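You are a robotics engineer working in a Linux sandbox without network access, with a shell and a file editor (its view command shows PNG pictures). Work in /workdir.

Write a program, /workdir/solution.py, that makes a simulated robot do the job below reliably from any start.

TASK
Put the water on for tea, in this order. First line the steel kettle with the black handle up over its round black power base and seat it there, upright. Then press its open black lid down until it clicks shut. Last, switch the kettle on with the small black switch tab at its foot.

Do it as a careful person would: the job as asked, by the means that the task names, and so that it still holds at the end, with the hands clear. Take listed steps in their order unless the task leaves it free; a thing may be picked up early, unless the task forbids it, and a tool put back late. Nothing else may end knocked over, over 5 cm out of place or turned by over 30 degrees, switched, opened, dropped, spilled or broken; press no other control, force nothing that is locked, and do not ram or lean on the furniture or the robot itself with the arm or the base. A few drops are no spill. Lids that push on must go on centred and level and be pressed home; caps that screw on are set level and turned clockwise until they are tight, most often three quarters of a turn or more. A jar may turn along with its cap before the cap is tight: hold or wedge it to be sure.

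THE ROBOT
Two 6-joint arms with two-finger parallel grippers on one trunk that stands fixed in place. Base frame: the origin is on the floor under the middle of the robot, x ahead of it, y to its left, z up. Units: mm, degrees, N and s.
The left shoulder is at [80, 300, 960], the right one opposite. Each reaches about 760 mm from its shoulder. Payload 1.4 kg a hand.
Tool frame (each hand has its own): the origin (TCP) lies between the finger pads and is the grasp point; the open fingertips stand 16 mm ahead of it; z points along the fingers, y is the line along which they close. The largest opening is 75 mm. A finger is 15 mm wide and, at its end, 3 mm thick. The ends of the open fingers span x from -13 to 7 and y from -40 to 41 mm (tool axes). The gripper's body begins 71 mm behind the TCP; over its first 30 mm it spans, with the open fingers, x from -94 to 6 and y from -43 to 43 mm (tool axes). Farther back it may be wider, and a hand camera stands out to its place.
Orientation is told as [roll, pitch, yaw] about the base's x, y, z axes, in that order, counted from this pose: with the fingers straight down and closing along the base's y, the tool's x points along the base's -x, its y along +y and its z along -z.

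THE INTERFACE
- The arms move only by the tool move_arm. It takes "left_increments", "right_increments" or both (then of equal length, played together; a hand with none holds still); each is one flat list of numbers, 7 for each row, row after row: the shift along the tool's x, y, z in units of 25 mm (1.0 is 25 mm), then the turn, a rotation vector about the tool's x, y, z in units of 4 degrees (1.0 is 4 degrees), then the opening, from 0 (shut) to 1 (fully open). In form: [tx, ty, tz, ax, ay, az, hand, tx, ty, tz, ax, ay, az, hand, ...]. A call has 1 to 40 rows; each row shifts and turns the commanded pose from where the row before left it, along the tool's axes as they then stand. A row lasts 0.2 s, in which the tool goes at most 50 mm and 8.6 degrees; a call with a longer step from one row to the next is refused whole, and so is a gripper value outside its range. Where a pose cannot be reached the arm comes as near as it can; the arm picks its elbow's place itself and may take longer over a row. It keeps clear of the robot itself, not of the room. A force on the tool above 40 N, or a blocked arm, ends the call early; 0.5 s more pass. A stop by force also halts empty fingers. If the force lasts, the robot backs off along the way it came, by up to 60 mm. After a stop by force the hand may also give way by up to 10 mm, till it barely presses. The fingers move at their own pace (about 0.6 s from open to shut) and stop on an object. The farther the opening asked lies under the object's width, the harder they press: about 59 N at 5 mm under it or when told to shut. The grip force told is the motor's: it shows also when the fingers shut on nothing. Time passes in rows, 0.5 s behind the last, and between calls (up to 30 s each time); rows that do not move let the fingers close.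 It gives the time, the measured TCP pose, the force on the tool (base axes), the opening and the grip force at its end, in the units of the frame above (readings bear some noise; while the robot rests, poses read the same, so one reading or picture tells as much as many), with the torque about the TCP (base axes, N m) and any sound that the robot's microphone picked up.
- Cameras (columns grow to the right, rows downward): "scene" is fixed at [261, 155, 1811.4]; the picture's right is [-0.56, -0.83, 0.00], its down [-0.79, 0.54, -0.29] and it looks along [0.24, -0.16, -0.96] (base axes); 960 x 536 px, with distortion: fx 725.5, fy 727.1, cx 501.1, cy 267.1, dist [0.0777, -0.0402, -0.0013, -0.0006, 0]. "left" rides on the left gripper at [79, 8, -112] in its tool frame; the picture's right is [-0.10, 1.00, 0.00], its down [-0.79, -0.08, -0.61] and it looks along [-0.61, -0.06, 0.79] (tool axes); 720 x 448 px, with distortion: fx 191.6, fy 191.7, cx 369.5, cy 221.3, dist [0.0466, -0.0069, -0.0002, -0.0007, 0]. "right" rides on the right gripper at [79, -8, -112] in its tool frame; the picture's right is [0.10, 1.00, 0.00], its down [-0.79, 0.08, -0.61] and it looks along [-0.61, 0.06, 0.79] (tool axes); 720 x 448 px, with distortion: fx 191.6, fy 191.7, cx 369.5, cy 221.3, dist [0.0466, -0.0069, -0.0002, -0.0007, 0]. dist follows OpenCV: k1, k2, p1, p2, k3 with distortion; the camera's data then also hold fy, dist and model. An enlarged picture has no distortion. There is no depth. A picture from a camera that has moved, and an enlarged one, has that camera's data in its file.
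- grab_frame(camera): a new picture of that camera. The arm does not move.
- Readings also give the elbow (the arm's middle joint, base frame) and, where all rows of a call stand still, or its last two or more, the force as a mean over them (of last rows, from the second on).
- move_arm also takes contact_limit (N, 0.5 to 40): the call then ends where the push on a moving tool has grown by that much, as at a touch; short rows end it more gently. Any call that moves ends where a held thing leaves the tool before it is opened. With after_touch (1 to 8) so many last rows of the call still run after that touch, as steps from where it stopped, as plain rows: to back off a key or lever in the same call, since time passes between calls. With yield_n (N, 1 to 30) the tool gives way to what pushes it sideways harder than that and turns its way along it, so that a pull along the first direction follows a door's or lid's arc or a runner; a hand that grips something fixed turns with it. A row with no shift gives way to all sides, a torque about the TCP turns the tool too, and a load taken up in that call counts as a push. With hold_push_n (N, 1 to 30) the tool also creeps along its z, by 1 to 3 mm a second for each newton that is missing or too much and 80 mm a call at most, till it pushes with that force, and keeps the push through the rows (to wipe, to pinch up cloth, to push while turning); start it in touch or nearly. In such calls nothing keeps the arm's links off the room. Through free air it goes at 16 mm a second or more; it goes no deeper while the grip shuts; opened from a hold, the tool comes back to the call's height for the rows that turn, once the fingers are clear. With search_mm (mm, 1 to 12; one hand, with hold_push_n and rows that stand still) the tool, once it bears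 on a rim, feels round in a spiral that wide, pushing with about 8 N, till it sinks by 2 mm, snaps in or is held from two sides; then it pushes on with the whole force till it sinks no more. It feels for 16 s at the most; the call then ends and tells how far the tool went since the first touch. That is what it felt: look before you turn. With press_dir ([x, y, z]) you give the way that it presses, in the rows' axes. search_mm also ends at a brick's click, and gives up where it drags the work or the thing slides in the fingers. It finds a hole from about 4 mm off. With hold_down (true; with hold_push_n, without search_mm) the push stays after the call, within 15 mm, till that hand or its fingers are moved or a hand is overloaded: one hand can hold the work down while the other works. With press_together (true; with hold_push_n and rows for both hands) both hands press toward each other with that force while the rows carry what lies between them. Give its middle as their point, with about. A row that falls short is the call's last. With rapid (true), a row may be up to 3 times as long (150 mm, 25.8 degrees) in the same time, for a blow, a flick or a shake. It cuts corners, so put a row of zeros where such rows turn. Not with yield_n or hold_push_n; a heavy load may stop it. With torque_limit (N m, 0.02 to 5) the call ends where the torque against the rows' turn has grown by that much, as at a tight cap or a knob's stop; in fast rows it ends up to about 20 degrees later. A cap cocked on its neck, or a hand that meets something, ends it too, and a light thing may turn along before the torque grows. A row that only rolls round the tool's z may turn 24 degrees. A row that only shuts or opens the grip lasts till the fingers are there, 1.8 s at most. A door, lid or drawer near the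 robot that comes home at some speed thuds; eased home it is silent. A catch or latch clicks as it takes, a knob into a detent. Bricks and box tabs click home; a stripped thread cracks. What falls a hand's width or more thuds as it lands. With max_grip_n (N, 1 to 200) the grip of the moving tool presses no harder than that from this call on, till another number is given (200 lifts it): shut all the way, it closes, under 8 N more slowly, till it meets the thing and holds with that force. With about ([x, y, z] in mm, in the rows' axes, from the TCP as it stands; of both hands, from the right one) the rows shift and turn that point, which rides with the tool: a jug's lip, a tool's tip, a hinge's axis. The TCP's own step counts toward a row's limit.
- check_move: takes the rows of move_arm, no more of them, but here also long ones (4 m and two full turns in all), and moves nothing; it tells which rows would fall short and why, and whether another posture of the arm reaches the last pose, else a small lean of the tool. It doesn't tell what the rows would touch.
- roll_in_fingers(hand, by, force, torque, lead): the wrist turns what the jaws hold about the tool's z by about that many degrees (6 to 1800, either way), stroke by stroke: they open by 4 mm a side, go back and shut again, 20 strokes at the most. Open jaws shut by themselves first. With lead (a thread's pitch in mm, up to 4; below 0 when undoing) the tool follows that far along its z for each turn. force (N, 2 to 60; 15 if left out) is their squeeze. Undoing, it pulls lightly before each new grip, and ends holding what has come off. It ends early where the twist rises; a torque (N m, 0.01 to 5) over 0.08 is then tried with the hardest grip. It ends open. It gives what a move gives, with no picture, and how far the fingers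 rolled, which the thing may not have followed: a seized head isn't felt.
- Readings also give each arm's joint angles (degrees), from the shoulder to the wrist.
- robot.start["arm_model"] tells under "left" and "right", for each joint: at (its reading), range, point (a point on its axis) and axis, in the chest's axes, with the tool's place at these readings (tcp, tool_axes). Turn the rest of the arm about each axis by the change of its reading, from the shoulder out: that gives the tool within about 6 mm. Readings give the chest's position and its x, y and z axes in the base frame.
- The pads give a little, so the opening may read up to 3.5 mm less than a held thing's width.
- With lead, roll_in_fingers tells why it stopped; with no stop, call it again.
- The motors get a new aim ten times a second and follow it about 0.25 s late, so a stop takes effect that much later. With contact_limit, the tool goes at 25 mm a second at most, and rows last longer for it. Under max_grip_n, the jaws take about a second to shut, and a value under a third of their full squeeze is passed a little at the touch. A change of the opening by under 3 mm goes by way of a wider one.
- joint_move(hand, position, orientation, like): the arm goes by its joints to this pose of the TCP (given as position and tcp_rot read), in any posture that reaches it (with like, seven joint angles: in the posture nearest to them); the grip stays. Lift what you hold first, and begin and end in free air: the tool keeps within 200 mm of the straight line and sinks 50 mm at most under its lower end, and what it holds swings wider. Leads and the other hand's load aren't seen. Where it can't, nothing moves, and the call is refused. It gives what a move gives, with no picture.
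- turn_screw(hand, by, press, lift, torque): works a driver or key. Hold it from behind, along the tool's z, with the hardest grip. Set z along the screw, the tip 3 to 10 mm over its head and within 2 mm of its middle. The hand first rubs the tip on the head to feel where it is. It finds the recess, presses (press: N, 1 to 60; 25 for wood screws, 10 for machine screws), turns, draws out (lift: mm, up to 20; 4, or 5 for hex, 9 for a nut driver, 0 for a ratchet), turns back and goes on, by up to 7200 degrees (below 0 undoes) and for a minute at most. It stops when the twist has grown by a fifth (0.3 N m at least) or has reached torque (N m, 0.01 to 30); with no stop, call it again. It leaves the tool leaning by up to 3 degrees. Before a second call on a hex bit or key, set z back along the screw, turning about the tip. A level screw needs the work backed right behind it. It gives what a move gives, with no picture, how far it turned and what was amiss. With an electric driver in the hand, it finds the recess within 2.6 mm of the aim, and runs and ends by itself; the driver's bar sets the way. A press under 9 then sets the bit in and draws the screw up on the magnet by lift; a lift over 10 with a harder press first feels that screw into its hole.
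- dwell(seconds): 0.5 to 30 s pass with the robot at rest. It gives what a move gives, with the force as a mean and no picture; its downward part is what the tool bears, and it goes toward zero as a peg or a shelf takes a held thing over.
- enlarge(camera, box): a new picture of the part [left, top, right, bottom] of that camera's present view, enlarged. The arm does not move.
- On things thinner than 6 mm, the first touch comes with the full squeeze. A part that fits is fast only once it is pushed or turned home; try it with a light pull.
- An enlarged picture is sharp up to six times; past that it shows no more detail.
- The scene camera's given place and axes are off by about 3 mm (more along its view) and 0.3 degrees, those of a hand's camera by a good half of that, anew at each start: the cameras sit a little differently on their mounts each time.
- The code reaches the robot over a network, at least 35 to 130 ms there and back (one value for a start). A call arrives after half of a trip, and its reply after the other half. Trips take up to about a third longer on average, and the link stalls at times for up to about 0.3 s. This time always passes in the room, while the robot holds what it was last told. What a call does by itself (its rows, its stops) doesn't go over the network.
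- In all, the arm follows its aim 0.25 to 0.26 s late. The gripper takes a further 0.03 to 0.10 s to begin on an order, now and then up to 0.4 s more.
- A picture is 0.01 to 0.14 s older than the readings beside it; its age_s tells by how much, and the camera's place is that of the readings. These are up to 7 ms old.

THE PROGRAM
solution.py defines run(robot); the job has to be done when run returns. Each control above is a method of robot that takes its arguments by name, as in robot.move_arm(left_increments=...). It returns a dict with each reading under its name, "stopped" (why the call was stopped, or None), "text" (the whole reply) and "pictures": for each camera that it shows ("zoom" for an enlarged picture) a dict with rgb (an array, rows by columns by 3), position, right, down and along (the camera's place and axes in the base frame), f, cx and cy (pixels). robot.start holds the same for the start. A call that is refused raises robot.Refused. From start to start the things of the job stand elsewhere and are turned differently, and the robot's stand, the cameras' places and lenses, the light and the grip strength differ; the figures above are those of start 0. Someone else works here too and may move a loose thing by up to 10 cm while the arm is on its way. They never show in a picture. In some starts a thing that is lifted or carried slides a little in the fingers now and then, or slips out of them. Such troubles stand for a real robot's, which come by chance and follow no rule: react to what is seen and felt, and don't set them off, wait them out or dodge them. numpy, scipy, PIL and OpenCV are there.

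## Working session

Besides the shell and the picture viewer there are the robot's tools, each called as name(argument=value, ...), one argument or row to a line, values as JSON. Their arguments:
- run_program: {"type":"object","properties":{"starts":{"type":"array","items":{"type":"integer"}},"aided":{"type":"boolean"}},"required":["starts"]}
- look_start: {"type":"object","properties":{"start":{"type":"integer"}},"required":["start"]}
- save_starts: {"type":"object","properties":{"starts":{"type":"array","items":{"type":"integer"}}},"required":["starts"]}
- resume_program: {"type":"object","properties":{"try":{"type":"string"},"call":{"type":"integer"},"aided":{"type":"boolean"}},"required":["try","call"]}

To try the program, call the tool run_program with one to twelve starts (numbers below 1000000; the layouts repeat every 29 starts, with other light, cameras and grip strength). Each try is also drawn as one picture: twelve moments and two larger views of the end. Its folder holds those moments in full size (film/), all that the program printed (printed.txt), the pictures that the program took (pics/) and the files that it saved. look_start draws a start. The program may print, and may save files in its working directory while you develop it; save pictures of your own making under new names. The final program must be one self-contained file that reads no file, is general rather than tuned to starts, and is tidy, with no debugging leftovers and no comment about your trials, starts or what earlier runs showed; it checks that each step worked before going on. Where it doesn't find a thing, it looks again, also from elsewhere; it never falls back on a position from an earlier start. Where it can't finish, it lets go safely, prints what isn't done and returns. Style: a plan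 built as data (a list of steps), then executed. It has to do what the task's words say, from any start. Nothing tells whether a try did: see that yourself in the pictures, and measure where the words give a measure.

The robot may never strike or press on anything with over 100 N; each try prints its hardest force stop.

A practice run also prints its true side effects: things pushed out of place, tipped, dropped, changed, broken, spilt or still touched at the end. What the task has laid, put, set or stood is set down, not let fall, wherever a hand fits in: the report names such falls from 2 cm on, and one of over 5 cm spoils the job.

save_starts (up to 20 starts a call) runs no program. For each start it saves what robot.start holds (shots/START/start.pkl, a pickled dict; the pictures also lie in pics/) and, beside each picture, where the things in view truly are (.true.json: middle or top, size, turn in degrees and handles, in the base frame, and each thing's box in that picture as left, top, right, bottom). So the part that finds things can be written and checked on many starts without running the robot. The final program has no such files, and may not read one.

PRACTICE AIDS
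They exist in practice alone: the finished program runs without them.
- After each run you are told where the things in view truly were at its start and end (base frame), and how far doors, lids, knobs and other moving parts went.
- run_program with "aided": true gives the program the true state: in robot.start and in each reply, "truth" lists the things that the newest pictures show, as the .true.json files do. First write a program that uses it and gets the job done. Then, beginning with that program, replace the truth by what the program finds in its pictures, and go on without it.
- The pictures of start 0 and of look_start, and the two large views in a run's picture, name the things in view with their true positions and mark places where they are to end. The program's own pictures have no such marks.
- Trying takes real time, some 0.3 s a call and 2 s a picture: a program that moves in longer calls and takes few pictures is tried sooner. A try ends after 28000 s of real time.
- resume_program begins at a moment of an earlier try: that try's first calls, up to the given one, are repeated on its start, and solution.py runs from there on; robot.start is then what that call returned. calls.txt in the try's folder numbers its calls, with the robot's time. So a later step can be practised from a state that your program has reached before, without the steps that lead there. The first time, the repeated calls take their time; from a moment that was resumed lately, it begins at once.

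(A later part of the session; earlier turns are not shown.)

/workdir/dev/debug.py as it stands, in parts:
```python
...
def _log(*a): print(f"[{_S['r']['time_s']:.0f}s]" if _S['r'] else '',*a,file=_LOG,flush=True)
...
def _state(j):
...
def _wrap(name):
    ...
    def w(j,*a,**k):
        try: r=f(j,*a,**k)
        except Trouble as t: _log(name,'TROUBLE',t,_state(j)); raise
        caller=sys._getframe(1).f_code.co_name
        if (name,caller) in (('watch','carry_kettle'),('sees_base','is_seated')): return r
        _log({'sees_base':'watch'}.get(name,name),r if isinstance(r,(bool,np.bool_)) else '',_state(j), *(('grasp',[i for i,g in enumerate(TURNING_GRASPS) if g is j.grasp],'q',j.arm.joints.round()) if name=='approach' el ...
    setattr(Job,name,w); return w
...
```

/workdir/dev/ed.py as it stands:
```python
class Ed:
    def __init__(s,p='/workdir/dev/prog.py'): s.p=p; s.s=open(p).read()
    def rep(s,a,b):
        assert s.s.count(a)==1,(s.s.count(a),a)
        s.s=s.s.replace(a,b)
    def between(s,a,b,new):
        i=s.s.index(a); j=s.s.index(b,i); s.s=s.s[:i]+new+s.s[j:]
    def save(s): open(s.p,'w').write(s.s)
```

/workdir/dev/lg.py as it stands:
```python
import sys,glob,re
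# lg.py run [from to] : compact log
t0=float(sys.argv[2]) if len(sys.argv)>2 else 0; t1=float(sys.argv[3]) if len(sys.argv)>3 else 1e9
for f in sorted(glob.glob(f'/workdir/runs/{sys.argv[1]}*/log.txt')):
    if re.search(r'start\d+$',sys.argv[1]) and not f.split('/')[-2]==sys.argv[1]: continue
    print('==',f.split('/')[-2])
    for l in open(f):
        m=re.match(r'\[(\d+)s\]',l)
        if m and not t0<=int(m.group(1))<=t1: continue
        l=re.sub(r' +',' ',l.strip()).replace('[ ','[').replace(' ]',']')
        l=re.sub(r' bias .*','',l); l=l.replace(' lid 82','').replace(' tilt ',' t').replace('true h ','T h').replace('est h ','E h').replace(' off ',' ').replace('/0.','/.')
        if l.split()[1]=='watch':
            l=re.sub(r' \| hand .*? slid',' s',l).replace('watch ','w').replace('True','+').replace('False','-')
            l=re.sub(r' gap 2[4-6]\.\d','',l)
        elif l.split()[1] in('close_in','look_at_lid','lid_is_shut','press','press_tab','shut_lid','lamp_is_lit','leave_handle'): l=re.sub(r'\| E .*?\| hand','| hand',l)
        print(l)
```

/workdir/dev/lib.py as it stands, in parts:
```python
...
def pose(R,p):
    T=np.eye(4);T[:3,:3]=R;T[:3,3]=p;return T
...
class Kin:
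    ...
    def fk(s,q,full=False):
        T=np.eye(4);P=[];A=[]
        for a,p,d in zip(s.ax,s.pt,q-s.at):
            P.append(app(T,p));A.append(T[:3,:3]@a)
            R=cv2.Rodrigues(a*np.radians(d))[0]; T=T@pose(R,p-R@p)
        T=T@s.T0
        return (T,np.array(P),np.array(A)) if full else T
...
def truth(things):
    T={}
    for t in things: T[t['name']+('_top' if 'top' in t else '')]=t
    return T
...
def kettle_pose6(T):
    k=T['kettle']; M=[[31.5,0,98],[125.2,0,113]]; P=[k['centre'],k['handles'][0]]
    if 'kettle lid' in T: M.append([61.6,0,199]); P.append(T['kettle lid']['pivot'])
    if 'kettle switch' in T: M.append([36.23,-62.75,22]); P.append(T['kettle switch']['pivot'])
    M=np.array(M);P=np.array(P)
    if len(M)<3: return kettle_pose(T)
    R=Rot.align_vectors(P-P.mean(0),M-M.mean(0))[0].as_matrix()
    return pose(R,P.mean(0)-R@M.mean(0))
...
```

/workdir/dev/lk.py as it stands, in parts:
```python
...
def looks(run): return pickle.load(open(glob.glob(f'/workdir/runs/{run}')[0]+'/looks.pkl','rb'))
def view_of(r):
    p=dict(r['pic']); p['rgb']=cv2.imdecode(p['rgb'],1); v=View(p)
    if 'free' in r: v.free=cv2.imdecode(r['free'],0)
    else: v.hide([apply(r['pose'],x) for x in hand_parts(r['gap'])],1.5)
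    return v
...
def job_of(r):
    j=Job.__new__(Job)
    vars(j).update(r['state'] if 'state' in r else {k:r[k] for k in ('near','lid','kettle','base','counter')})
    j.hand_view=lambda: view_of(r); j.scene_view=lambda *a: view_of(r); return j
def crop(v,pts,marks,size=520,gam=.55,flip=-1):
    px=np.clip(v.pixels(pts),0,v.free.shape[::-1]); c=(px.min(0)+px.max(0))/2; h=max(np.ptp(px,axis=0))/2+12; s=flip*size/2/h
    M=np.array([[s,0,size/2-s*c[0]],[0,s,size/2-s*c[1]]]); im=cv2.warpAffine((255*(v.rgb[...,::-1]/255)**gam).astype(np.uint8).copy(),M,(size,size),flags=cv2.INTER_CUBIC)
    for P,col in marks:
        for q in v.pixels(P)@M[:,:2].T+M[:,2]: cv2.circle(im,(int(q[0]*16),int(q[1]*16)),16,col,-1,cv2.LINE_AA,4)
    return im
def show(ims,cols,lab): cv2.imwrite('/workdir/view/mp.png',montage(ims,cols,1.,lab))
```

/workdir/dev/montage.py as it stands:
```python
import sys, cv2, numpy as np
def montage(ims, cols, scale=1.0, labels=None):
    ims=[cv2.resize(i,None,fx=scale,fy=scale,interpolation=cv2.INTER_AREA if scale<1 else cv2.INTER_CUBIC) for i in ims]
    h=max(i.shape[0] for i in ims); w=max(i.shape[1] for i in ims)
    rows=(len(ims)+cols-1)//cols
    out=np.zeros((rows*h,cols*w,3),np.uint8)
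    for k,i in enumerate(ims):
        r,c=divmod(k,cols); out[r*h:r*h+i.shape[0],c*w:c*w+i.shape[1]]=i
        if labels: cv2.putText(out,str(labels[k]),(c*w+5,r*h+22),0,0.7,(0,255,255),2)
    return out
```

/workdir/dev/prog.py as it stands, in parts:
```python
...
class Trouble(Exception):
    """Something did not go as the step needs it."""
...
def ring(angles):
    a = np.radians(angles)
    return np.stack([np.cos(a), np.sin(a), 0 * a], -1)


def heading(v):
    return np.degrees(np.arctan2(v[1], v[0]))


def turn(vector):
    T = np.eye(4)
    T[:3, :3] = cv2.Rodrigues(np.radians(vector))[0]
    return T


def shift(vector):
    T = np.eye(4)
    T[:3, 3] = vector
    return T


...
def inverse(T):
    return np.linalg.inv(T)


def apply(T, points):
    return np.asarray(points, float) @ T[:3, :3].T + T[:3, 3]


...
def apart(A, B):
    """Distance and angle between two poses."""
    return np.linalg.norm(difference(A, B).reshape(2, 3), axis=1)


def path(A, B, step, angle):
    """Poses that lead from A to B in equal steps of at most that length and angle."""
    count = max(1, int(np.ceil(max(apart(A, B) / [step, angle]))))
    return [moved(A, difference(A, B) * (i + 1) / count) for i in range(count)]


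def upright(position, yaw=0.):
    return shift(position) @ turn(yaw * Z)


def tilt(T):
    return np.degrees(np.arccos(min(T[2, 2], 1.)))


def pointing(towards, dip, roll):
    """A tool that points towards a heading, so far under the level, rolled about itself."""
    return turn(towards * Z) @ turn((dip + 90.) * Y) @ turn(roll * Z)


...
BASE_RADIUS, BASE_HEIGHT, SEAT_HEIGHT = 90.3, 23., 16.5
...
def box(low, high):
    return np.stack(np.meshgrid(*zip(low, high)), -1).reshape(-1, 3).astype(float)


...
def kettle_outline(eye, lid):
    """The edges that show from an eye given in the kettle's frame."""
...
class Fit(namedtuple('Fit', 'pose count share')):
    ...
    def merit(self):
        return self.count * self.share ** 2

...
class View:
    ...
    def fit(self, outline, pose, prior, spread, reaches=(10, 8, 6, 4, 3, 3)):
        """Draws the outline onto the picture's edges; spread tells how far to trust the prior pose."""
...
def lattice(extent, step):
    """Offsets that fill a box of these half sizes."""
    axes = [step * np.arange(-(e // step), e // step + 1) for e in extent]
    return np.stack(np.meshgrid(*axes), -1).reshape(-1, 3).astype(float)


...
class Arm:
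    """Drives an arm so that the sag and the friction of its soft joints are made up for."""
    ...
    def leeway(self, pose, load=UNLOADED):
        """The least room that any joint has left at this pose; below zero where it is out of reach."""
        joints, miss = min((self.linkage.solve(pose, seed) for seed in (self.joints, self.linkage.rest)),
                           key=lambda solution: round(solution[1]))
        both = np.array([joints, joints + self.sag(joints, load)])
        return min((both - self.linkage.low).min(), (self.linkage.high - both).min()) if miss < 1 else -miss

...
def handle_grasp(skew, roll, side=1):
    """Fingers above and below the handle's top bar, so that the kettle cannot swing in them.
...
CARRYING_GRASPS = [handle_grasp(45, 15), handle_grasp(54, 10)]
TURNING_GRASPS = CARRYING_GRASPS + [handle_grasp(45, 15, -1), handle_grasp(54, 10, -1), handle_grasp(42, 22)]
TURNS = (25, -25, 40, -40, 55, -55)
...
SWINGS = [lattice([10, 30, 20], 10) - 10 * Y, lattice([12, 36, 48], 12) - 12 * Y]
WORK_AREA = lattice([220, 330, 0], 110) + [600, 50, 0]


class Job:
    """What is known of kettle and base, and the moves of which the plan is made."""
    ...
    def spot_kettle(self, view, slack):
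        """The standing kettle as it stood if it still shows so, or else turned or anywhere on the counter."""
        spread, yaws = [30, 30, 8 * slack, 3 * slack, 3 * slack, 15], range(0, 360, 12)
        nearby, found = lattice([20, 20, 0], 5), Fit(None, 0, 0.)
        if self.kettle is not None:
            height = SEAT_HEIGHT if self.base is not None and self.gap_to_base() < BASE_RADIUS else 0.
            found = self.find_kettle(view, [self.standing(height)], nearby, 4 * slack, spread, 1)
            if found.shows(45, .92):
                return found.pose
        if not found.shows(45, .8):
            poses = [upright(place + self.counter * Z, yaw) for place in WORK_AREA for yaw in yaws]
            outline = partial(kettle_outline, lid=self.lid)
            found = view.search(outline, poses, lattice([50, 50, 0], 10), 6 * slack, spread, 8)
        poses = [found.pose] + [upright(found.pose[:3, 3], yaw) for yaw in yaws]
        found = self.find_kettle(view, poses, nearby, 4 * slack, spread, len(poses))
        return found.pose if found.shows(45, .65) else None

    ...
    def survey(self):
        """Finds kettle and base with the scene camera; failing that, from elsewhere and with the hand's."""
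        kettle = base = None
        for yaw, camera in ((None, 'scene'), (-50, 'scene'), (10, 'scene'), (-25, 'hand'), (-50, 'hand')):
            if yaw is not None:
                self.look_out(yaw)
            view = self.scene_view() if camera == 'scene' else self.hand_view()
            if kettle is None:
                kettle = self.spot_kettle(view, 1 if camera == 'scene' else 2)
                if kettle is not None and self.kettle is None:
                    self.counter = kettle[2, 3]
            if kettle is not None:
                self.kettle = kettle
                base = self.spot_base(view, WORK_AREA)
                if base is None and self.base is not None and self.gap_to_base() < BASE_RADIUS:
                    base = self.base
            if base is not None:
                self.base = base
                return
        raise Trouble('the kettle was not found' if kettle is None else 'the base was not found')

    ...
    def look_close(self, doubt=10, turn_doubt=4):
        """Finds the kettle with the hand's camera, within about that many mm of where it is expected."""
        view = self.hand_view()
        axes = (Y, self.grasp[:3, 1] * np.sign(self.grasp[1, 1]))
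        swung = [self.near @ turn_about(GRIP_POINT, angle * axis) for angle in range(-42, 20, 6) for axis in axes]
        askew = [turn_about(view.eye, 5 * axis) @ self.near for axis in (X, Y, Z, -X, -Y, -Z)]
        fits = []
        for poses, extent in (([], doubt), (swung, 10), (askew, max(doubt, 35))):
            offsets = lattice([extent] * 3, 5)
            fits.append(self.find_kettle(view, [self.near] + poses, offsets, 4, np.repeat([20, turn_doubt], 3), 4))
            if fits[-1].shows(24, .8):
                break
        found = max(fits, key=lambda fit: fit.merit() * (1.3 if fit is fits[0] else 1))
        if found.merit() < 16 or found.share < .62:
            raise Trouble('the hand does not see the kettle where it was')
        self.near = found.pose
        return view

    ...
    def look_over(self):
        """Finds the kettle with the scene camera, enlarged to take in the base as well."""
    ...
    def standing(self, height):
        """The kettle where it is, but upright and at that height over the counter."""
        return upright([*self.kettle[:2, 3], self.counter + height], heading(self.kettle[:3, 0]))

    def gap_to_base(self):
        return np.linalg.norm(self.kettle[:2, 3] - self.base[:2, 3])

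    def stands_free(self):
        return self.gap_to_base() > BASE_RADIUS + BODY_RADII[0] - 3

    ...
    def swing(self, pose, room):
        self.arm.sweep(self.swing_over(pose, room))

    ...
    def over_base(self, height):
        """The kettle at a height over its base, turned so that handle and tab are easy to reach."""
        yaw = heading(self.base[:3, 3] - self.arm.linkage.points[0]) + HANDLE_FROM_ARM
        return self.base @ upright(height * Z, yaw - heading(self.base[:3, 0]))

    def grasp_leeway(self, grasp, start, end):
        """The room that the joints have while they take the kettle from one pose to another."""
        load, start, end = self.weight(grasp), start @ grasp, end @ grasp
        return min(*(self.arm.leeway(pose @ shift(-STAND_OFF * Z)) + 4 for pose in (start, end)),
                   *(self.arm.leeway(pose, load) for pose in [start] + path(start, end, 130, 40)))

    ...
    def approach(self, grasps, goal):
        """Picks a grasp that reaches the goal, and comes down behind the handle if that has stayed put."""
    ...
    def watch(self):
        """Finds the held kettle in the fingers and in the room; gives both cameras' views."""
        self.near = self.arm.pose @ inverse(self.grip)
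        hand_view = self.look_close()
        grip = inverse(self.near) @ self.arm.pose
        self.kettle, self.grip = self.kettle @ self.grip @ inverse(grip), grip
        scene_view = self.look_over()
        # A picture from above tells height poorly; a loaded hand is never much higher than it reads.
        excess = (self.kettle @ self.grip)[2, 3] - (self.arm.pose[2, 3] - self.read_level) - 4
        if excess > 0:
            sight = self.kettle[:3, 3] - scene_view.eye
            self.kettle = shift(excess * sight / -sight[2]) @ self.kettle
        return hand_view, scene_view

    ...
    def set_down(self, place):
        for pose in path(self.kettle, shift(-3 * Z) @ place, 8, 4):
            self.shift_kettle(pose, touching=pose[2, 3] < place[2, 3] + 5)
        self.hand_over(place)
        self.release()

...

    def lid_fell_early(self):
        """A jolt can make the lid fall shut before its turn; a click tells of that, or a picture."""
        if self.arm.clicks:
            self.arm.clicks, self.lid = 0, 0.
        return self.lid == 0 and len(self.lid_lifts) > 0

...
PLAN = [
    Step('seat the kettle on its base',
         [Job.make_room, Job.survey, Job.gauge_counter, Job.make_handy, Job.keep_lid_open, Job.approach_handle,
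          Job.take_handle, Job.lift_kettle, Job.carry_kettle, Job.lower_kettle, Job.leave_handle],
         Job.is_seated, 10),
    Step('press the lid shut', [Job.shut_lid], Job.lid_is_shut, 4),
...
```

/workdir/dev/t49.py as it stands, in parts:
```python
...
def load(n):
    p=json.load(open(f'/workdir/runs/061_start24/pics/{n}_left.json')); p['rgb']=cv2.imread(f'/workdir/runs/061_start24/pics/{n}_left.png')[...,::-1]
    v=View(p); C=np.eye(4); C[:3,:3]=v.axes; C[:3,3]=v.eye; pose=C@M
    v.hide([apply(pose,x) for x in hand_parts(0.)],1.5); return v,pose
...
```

View /workdir/view/mp.png

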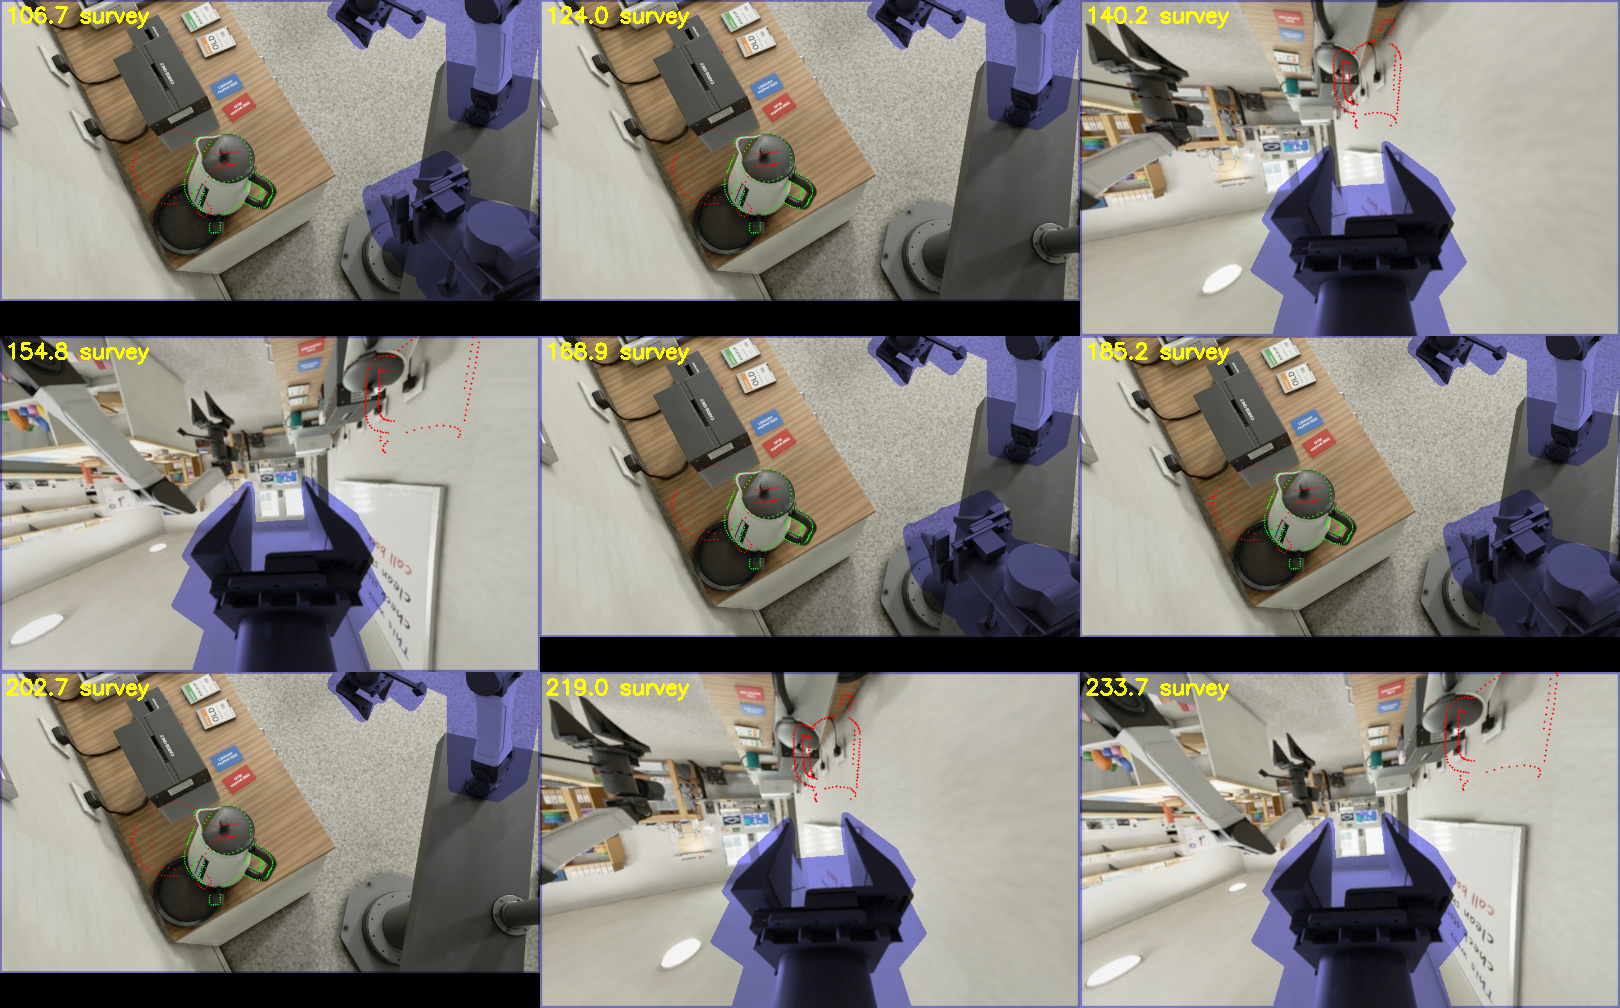

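```bash
cd /workdir; cp dev/prog.py dev/prog_v7.py; python3 - <<'E'
import sys; sys.path.insert(0,'dev')
from ed import Ed
e=Ed()
e.rep("""WORK_AREA = lattice([220, 330, 0], 110) + [600, 50, 0]
""","""LEANING_ON_BASE = [turn(side * Z) @ shift([115, 0, 18]) @ turn(14 * Y) for side in range(0, 360, 30)]
WORK_AREA = lattice([220, 330, 0], 110) + [600, 50, 0]
""")
e.rep('''        """The standing kettle as it stood if it still shows so, or else turned or anywhere on the counter."""
''','''        """The kettle as it stood if it still shows so, or else anywhere on the counter or the base's rim."""
''')
e.rep("""            poses = [upright(place + self.counter * Z, yaw) for place in WORK_AREA for yaw in yaws]
""","""            places = [shift(place + self.counter * Z) for place in WORK_AREA]
            places += [] if self.base is None else [self.base @ leaning for leaning in LEANING_ON_BASE]
            poses = [place @ turn(yaw * Z) for place in places for yaw in yaws]
""")
e.rep("""        kettle = base = None
        for yaw, camera""","""        self.heed_clicks()
        kettle = base = None
        for yaw, camera""")
e.rep("if base is None and self.base is not None and self.gap_to_base() < BASE_RADIUS:","if base is None and self.base is not None and not self.stands_free():")
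e.rep("""        if found.merit() < 16 or found.share < .62:
""","""        swung_in_hand = self.grip is not None and (apart(self.near, found.pose) > [15, 5]).any()
        if found.merit() < 16 or found.share < (.76 if swung_in_hand else .62):
""")
e.rep("""        self.near = self.arm.pose @ inverse(self.grip)
        hand_view = self.look_close()
        grip = inverse(self.near) @ self.arm.pose
        self.kettle, self.grip = self.kettle @ self.grip @ inverse(grip), grip
        scene_view = self.look_over()
""","""        self.heed_clicks()
        hand, self.near = self.kettle @ self.grip, self.arm.pose @ inverse(self.grip)
        hand_view = self.look_close()
        self.grip = inverse(self.near) @ self.arm.pose
        self.kettle = hand @ inverse(self.grip)
        scene_view = self.look_over()
        # Where the cameras disagree, the one that sees the whole kettle counts.
        if apart(hand, self.kettle @ self.grip)[1] > 12:
            self.grip = inverse(self.kettle) @ hand
""")
e.rep('''    def lid_fell_early(self):
        """A jolt can make the lid fall shut before its turn; a click tells of that, or a picture."""
        if self.arm.clicks:
            self.arm.clicks, self.lid = 0, 0.
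        return''','''    def heed_clicks(self):
        """A jolt can make the lid fall shut before its turn; a click tells of that sooner than a picture."""
        if self.arm.clicks:
            self.arm.clicks, self.lid = 0, 0.

    def lid_fell_early(self):
        return''')
e.save()
E
cat > dev/t73.py <<'E'
import sys,time,re,types; sys.path.insert(0,'/workdir/dev')
from lk import *
import prog
class R: start=pickle.load(open('/workdir/shots/119/start.pkl','rb'))
arm=Arm(R,'left')
for yaw in (-50,10,-25):
    print(yaw,[(d,round(arm.leeway(shift(arm.linkage.points[1]+330*ring(yaw)+h*Z)@pointing(yaw,d,0.)))) for d,h in ((30,230),(40,230),(50,230),(50,200),(55,200),(60,190))])
for run in ('073_start2','065_start20'):
    L=looks(run); n=0
    for r in L:
        if r['by']=='survey' and r['kind']=='scene_view' and 'kettle lid' in r['T'] and tilt(lib.kettle_pose6(r['T']))>5:
            K=lib.kettle_pose6(r['T'])
            for lid in (0.,82.):
                j=job_of(r); j.lid=lid; j.arm=arm; t=time.time(); P=j.spot_kettle(view_of(r),1)
                print(run,r['t'],'true lid',r['T']['kettle lid']['now'],'tilt',tilt(K),'yaw',heading(K[:3,0]),lid,'->',j.lid,None if P is None else apart(P,K),round(time.time()-t))
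            j.kettle=K; seat=j.over_base(SEAT_HEIGHT); fp=j.first_place if hasattr(j,'first_place') else j.free_place[:3,3]
            print(' carry',[round(j.grasp_leeway(g,K,seat)) for g in CARRYING_GRASPS])
            for a in (0,)+TURNS:
                H=upright(fp,heading(K[:3,0])+a); print(' ',a,[round(j.grasp_leeway(g,K,H)) for g in TURNING_GRASPS],[round(j.grasp_leeway(g,H,seat)) for g in CARRYING_GRASPS])
            break
E
python3 dev/t73.py
```

```text
-50 [(30, 39), (40, 23), (50, 6), (50, 16), (55, 8), (60, 2)]
10 [(30, 40), (40, 24), (50, 6), (50, 16), (55, 7), (60, 2)]
-25 [(30, 40), (40, 24), (50, 6), (50, 16), (55, 7), (60, 2)]
073_start2 83.5 true lid -0.0 tilt 16.209748019900665 yaw 165.066729144474 0.0 -> 82.0 [ 28.7 146.5] 7
073_start2 83.5 true lid -0.0 tilt 16.209748019900665 yaw 165.066729144474 82.0 -> 82.0 [ 12.8 145.8] 7
 carry [22, 20]
  0 [18, 19, -90, -138, 25] [18, 16]
  25 [14, 9, -175, -232, 24] [14, 9]
  -25 [18, 8, -42, -107, 25] [18, 8]
  40 [16, 13, -245, -247, 23] [20, 13]
  -40 [-54, -119, -42, -107, 5] [-54, -119]
  55 [16, 14, -278, -314, 16] [23, 16]
  -55 [-133, -127, -42, -107, -111] [-133, -127]
065_start20 77.5 true lid 82.0 tilt 17.05984477651698 yaw -159.54885633315732 0.0 -> 82.0 [11.7  0.8] 7
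065_start20 77.5 true lid 82.0 tilt 17.05984477651698 yaw -159.54885633315732 82.0 -> 82.0 [11.6  0.8] 7
 carry [-182, -184]
  0 [-182, -184, -324, -340, -94] [19, 13]
  25 [-182, -184, -324, -340, -94] [18, 16]
  -25 [-182, -184, -324, -340, -94] [17, 14]
  40 [-182, -184, -341, -363, -129] [-75, 12]
  -40 [-182, -184, -324, -340, -94] [19, 17]
  55 [-182, -184, -370, -385, -169] [-164, -145]
  -55 [-182, -184, -324, -340, -94] [21, 13]
```

```bash
cd /workdir; cat > dev/t73.py <<'E'
import sys,time,re,types; sys.path.insert(0,'/workdir/dev')
from lk import *
import prog
class R: start=pickle.load(open('/workdir/shots/119/start.pkl','rb'))
arm=Arm(R,'left'); fk=Job.find_kettle; ims=[];lab=[]
for run in ('073_start2','065_start20'):
    L=looks(run); n=0
    for r in L:
        if r['by']=='survey' and r['kind']=='scene_view' and 'kettle lid' in r['T'] and tilt(lib.kettle_pose6(r['T']))>5:
            K=lib.kettle_pose6(r['T']); n+=1
            for lid in (0.,82.):
                j=job_of(r); j.lid=lid; j.arm=arm; t=time.time(); fits=[]
                def f(*x): fits.append(fk(j,*x)); return fits[-1]
                j.find_kettle=f; v=view_of(r)
                P=j.spot_kettle(v,1); tl=round(r['T']['kettle lid']['now'])
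                g=v.fit(partial(kettle_outline,lid=tl),K,K,[30,30,8,3,3,15])
                print(run,r['t'],'true lid',tl,lid,'->',j.lid,None if P is None else apart(P,K),[(x.count,round(x.share,2)) for x in fits],'at truth',g.count,round(g.share,2))
            P=fits[-1].pose
            ims.append(crop(v,apply(K,box([-150,-150,0],[150,150,300])),[(apply(P,kettle_outline(apply(inverse(P),v.eye),j.lid)[:,:3]),(0,0,255))])); lab.append(r['t'])
            if n==3: break
    j.kettle=K; seat=j.over_base(SEAT_HEIGHT); fp=j.first_place if hasattr(j,'first_place') else j.free_place[:3,3]
    H=upright(fp,heading(K[:3,0]))
    for s in (35,45,60,75): print(s,[round(j.grasp_leeway(handle_grasp(s,ro),K,H)) for ro in (15,22,28,35,42)])
show(ims,3,lab)
E
python3 dev/t73.py
```

```text
073_start2 83.5 true lid 0 0.0 -> 82.0 [ 28.7 146.5] [(17, np.float64(0.2)), (86, np.float64(0.81))] at truth 90 0.97
073_start2 83.5 true lid 0 82.0 -> 82.0 [ 12.8 145.8] [(28, np.float64(0.33)), (80, np.float64(0.77))] at truth 90 0.97
073_start2 106.7 true lid 0 0.0 -> 0.0 [8.9 0.3] [(26, np.float64(0.32)), (167, np.float64(0.99))] at truth 167 0.99
073_start2 106.7 true lid 0 82.0 -> 0.0 [8.9 0.3] [(26, np.float64(0.31)), (167, np.float64(0.99))] at truth 167 0.99
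073_start2 124.0 true lid 0 0.0 -> 0.0 [8.9 0.3] [(25, np.float64(0.31)), (167, np.float64(0.99))] at truth 167 0.99
073_start2 124.0 true lid 0 82.0 -> 0.0 [8.9 0.3] [(25, np.float64(0.31)), (167, np.float64(0.99))] at truth 167 0.99
35 [9, 18, 25, 33, 39]
45 [18, 29, 37, 47, 51]
60 [34, 39, 44, 49, 55]
75 [20, 24, 29, 35, 32]
065_start20 77.5 true lid 82 0.0 -> 82.0 [11.7  0.8] [(10, np.float64(0.14)), (118, np.float64(0.91))] at truth 118 0.91
065_start20 77.5 true lid 82 82.0 -> 82.0 [11.6  0.8] [(23, np.float64(0.21)), (118, np.float64(0.91))] at truth 118 0.91
065_start20 93.6 true lid 82 0.0 -> 0.0 [12.   0.8] [(35, np.float64(0.45)), (100, np.float64(0.91))] at truth 114 0.88
065_start20 93.6 true lid 82 82.0 -> 82.0 [12.5  0.4] [(60, np.float64(0.57)), (112, np.float64(0.86))] at truth 114 0.88
065_start20 114.3 true lid 82 0.0 -> 82.0 [12.2  0.3] [(46, np.float64(0.61)), (117, np.float64(0.9))] at truth 117 0.91
065_start20 114.3 true lid 82 82.0 -> 82.0 [12.5  0.3] [(57, np.float64(0.54)), (116, np.float64(0.89))] at truth 117 0.91
35 [-114, -10, 2, 7, 5]
45 [-75, -4, 9, 18, 17]
60 [-11, 4, 16, 24, 28]
75 [0, 15, 21, 29, 32]
```

View /workdir/view/mp.png

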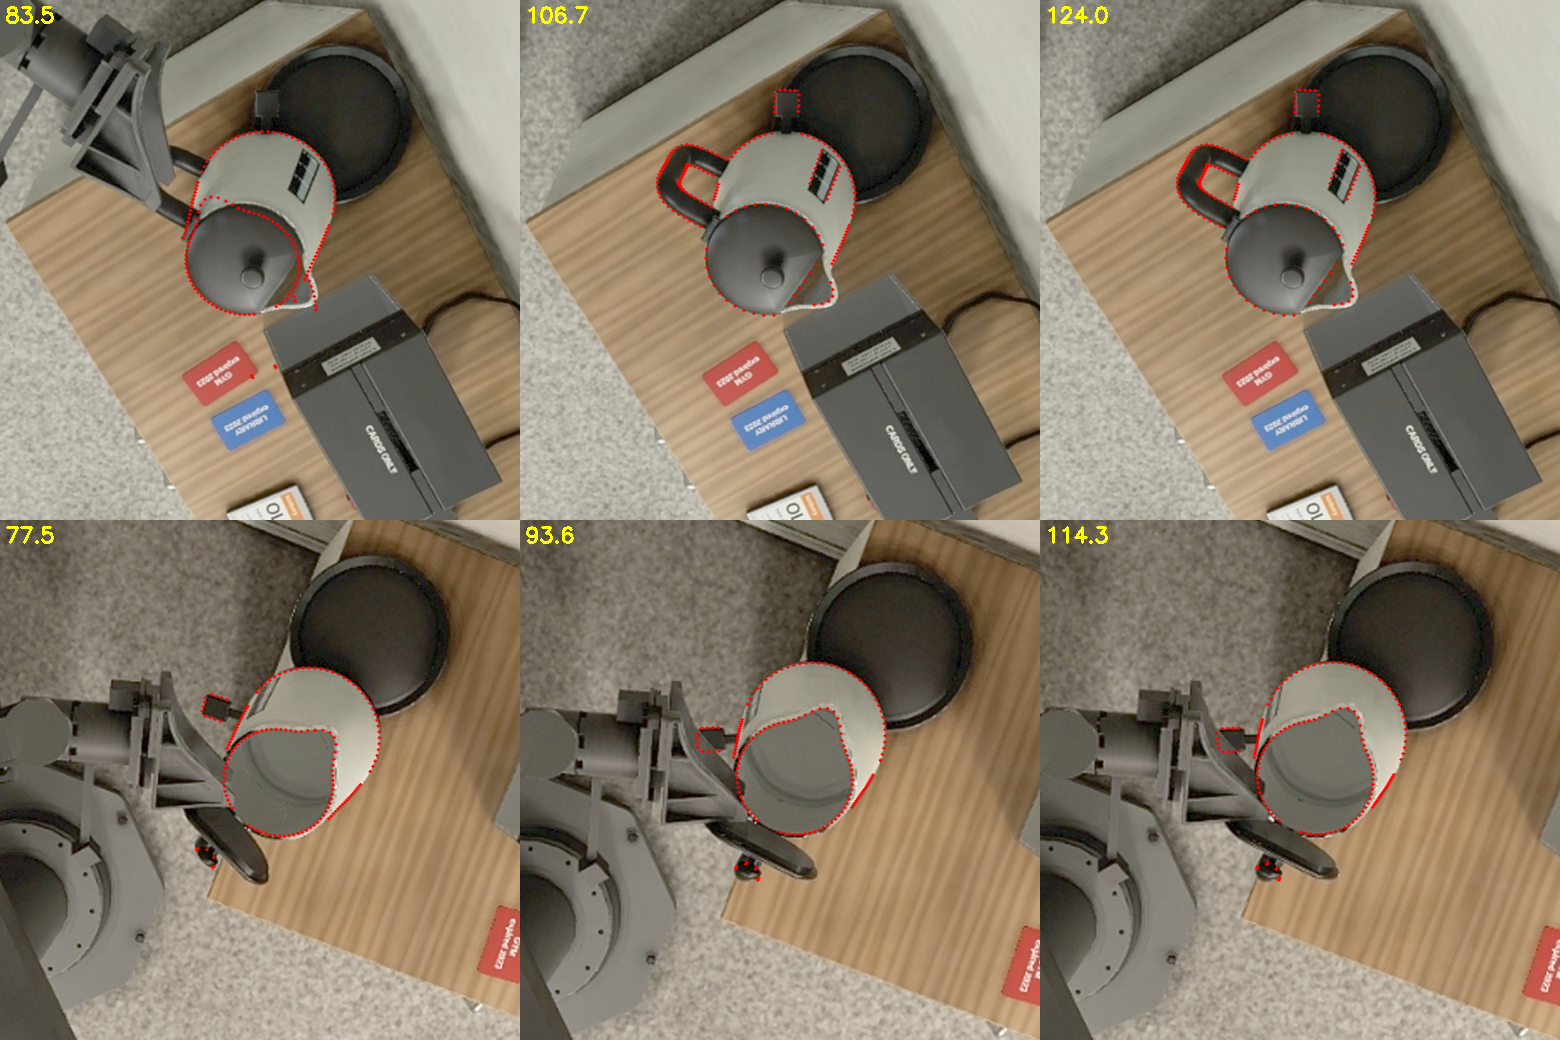

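```bash
cd /workdir; python3 - <<'E'
import sys; sys.path.insert(0,'dev')
from ed import Ed
e=Ed()
e.rep("""        poses = [found.pose] + [upright(found.pose[:3, 3], yaw) for yaw in yaws]
""","""        place = found.pose if leans(found.pose) else shift(found.pose[:3, 3])
        poses = [found.pose] + [place @ turn(yaw * Z) for yaw in yaws]
""")
e.rep('''def righted(kettle):''','''def leans(kettle):
    return tilt(kettle) > 7


def righted(kettle):''')
e.rep("TURNS = (25, -25, 40, -40, 55, -55)","RIGHTING_GRASPS = TURNING_GRASPS + [handle_grasp(52, 30), handle_grasp(52, 38)]\nTURNS = (0, 25, -25, 40, -40, 55, -55)")
e.rep("self.approach(TURNING_GRASPS, handy)","self.approach(RIGHTING_GRASPS if leans(self.kettle) else TURNING_GRASPS, handy)")
e.rep("first turns the kettle at its own place.","first stands the kettle anew at its own place.")
e.rep("""330 * ring(yaw) + 230 * Z
        self.swing(shift(place) @ pointing(yaw, 30, 0.), 100)""","""330 * ring(yaw) + 220 * Z
        self.swing(shift(place) @ pointing(yaw, 46, 0.), 100)""")
e.save()
E
sed -i 's/enumerate(TURNING_GRASPS)/enumerate(RIGHTING_GRASPS)/' dev/debug.py
awk 'length>120' dev/prog.py; python3 dev/t73.py | head -2
cat > dev/exp5.py <<'E'

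# experiment: resumed in mid-run; hands the job what it would know by then
_ji=Job.__init__
def _j(j,robot):
    _ji(j,robot)
    T=_lib.truth(robot.grab_frame(camera='scene')['truth']); b=np.array(T['kettle base']['centre'])
    j.counter=761.; j.base=upright([b[0],b[1],j.counter]); j.first_place=np.array([*_HOME,j.counter])
    j.kettle=upright((j.first_place+j.base[:3,3])/2,200.); j.arm.clicks=0
    robot.start['pictures']=dict(robot.start.get('pictures') or {},scene=robot.grab_frame(camera='scene')['pictures']['scene'])
Job.__init__=_j
PLAN[0].moves.pop(0)
E
(cat dev/prog.py dev/debug.py dev/exp5.py; echo "_HOME=(547.,-68.)") > solution.py; awk '$2>76 && $2<86' runs/073_start2/calls.txt; awk '$2>70 && $2<80' runs/065_start20/calls.txt; head -1 runs/065_start20/log.txt
```

```text
073_start2 83.5 true lid 0 0.0 -> 0.0 [10.2  0.5] [(17, np.float64(0.2)), (90, np.float64(0.97))] at truth 90 0.97
073_start2 83.5 true lid 0 82.0 -> 0.0 [10.6  0.5] [(28, np.float64(0.33)), (90, np.float64(0.97))] at truth 90 0.97
54 76.7 s move_arm
55 77.5 s move_arm
56 79.6 s move_arm
57 80.4 s move_arm
58 82.0 s move_arm
59 83.5 s move_arm
60 83.6 s grab_frame
56 71.1 s move_arm
57 71.9 s move_arm
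58 73.8 s move_arm
59 74.6 s move_arm
60 76.1 s move_arm
61 77.5 s move_arm
62 77.6 s grab_frame
[1s] survey  K141/1.00 B80/0.89 | true h -0 tilt 0.2 off [-115.1 -244.6] lid 82 | est h -0 tilt 0.6/0.0 off [-116.7 -244.8]
```

resume_program(
  try="073_start2",
  call=59,
  aided=true,
)

```text
start 2: the program ran to its end; ended at 322 s after 236 calls; force stops 0; side effects: none; picture: runs/074_start2/film.png
truly, at the start (base frame, mm): kettle middle [516.0, -70.0, 858.0], turned -176.0 degrees; kettle base top [709.0, 127.0, 777.0], turned -25.0 degrees; kettle lid middle [494.0, -72.0, 1016.0], turned to 81.8 degrees (shut 0.0, open 82.0); kettle switch middle [485.0, 25.0, 782.0], turned to 0.0 degrees (shut 0.0, open 14.0); gym card middle [676.0, -208.0, 761.0], turned -130.0 degrees; library card middle [729.0, -261.0, 761.0], turned -135.0 degrees; kettle base middle [709.0, 127.0, 771.0], turned 65.0 degrees; old drive middle [799.0, -389.0, 765.0], turned -50.0 degrees; card shredder power button middle [822.0, -252.0, 930.0], slid to -0.0 (shut 0.0, open 2.0)
truly, at the end (base frame, mm): kettle middle [684.0, 111.0, 874.0], turned -149.0 degrees; kettle lid middle [709.0, 125.0, 975.0], turned to -0.0 degrees (shut 0.0, open 82.0); kettle switch middle [615.0, 181.0, 789.0], turned to 14.0 degrees (shut 0.0, open 14.0); kettle base middle [709.0, 127.0, 771.0], turned 65.0 degrees; gym card middle [676.0, -208.0, 761.0], turned -130.0 degrees; library card middle [729.0, -261.0, 761.0], turned -135.0 degrees
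truly, parts that move: kettle lid turns from 0 (shut) to 82 (open) degrees: 81.8 at the start, -0 to 82 on the way, -0 at the end; kettle switch turns from 0 (shut) to 14 (open) degrees: 0 at the start, 0 to 14 on the way, 14 at the end; card shredder power button slides from 0 (shut) to 2 (open) mm: -0 at the start, -0 to -0 on the way, -0 at the end
While trying to seat the kettle on its base: the lid has fallen shut.
The kettle is on its base, shut and switched on.
```

```bash
cd /workdir; python3 dev/lg.py 074_start2 0 215 | cut -c1-170 | head -40; (cat dev/prog.py dev/debug.py dev/exp5.py; echo "_HOME=(545.,-54.)") > solution.py
```

```text
== 074_start2
[82s] survey K53/.40 K114/.98 LID=0 b26/.45 B40/.71 | T h22 t17.5 [-52.6 -85.4] lid -0 | E h25 t17.4/.0 [-52.4 -86.5]
[93s] survey K55/.50 K176/.99 b40/.71 | T h22 t17.5 [-52.6 -85.4] lid -0 | E h23 t17.4/.0 [-51.9 -86.]
[100s] approach | T h22 t17.5 [-52.6 -85.4] lid -0 | E h23 t17.4/.0 [-51.9 -86.] grasp [0] q [10. 16. 140. -53. 50. 54.]
[105s] close_in K83/.90 K82/.90 | T h22 t17.5 [-52.6 -85.4] lid -0 | hand [133.8 -38.1 188.4]
[107s] close_in K82/.93 | T h22 t17.5 [-52.6 -85.4] lid -0 | hand [110.2 -11.4 181.8]
[108s] close_in K81/.96 | T h22 t17.5 [-52.6 -85.4] lid -0 | hand [96.3 -0.1 179.9]
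[111s] take_handle K74/.87 K30/.45 K82/.96 | T h21 t16.5 [-56.4 -85.2] lid -0 | E h24 t16.4/.0 [-56.4 -85.8] | hand [93.7 2.2 177.8] slid [-1.5 0.5 -1.3] gap 25.2 F 60.0
[120s] lift_kettle | T h32 t15.9 [-60.9 -84.6] lid -0 | E h45 t16.9/.0 [-54.5 -86.3] | hand [90. -1.7 196.6] slid [-1.5 0.5 -1.3] gap 25.2 F 60.2
[120s] carry_kettle TROUBLE the lid has fallen shut K72/.86 K87/.94 | T h35 t16.0 [-60.1 -84.8] lid -0 | E h38 t16.0/.0 [-60.3 -84.8] | hand [92.2 3.2 176.] slid [-1.9 0.
[120s] wK71/.85 K92/.94 | T h35 t16.2 [-59.9 -84.5] lid -0 | E h37 t16.0/.0 [-59.8 -85.] s [-1.8 0.3 -1.1] F 60.2
[120s] wK72/.86 K93/.95 | T h36 t16.3 [-59.6 -84.5] lid -0 | E h37 t16.0/.0 [-59.7 -85.] s [-1.8 0.3 -1.1] F 60.2
[123s] wK77/.90 K96/.95 | T h57 t16.4 [-57.8 -84.7] lid -0 | E h59 t16.4/.0 [-57.4 -85.6] s [-1.5 1.5 -1.] F 59.9
[124s] wK72/.89 K91/.98 | T h51 t11.1 [-78.3 -113.5] lid -0 | E h55 t11.1/.0 [-79.1 -113.8] s [-1.4 1.6 -0.8] F 60.4
[125s] wK76/.93 K79/.94 | T h40 t5.4 [-98.2 -134.8] lid -0 | E h43 t5.4/.0 [-98.8 -134.8] s [-1.3 1.7 -0.8] F 60.2
[127s] wK81/.94 K73/.91 | T h32 t0.6 [-118.8 -159.7] lid -0 | E h33 t0.6/.0 [-118.9 -160.] s [-1.1 1.7 -0.7] F 60.7
[137s] set_down | T h-0 t0.1 [-116.8 -162.2] lid -0 | E h-4 t0.3/.0 [-119.2 -158.2] | hand [95. 1.6 177.1]
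[140s] leave_handle K87/.95 | T h-0 t0.1 [-116.8 -162.2] lid -0 | hand [165.7 -64.9 196.6]
[140s] put_down | T h-0 t0.1 [-116.8 -162.2] lid -0 | E h-4 t0.3/.0 [-119.2 -158.2] | hand [165.7 -64.9 196.6]
[142s] let_go | T h-0 t0.1 [-116.8 -162.2] lid -0 | E h-4 t0.3/.0 [-119.2 -158.2] | hand [166. -64.3 196.5]
[142s] survey K121/.99 b57/.63 | T h-0 t0.1 [-116.8 -162.2] lid -0 | E h-0 t0.1/.0 [-116. -163.8] | hand [166. -64.3 196.5]
[142s] is_seated False | T h-0 t0.1 [-116.8 -162.2] lid -0 | E h-0 t0.1/.0 [-116. -163.8] | hand [148.7 -68.2 195.2]
[142s] survey K121/.99 b58/.64 | T h-0 t0.1 [-116.8 -162.2] lid -0 | E h-0 t0.1/.0 [-116.1 -163.9] | hand [148.7 -68.2 195.2]
[172s] reply ['heard: click']
[174s] lift_lid K114/.80 K52/.87 | T h0 t0.1 [-116.6 -162.1] lid -0 | E h-0 t0.1/.0 [-116.1 -163.9] | hand [141.8 -4.7 284.5]
[174s] survey K118/.99 b60/.67 | T h0 t0.1 [-116.6 -162.1] lid -0 | E h-1 t0.2/.0 [-115.9 -164.] | hand [141.8 -4.7 284.5]
[203s] reply ['heard: click']
[204s] lift_lid K119/.82 K49/.84 | T h-0 t0.2 [-116.6 -160.5] lid -0 | E h-1 t0.2/.0 [-115.9 -164.] | hand [144.1 2.8 248.]
[204s] survey K121/.99 b59/.66 | T h-0 t0.2 [-116.6 -160.5] lid -0 | E h-1 t0.2/.0 [-116. -162.8] | hand [144.1 2.8 248.]
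```

resume_program(
  try="065_start20",
  call=61,
  aided=true,
)

```text
refused: try: one of 073_start5, 073_start82, 073_start3, 073_start24, 073_start19, 073_start17, 073_start12, 073_start15, 073_start26, 073_start2, 073_start28, 074_start2
```

```bash
cd /workdir; cat > dev/exp6.py <<'E'

# experiment: leave the kettle half on the base's rim once, to practise taking it up from there
_X=dict(done=False)
_sk=Job.shift_kettle
def _k(j,goal,touching=False):
    if sys._getframe(1).f_code.co_name=='carry_kettle' and not _X['done'] and j.gap_to_base()<135:
        _X['done']=True
        j.set_down(j.standing(24.)); _log('LEFT ON RIM',_state(j))
        raise Trouble('left on the rim on purpose')
    return _sk(j,goal,touching)
Job.shift_kettle=_k
E
cat dev/prog.py dev/debug.py dev/exp6.py > solution.py
```

```text
(no output)
```

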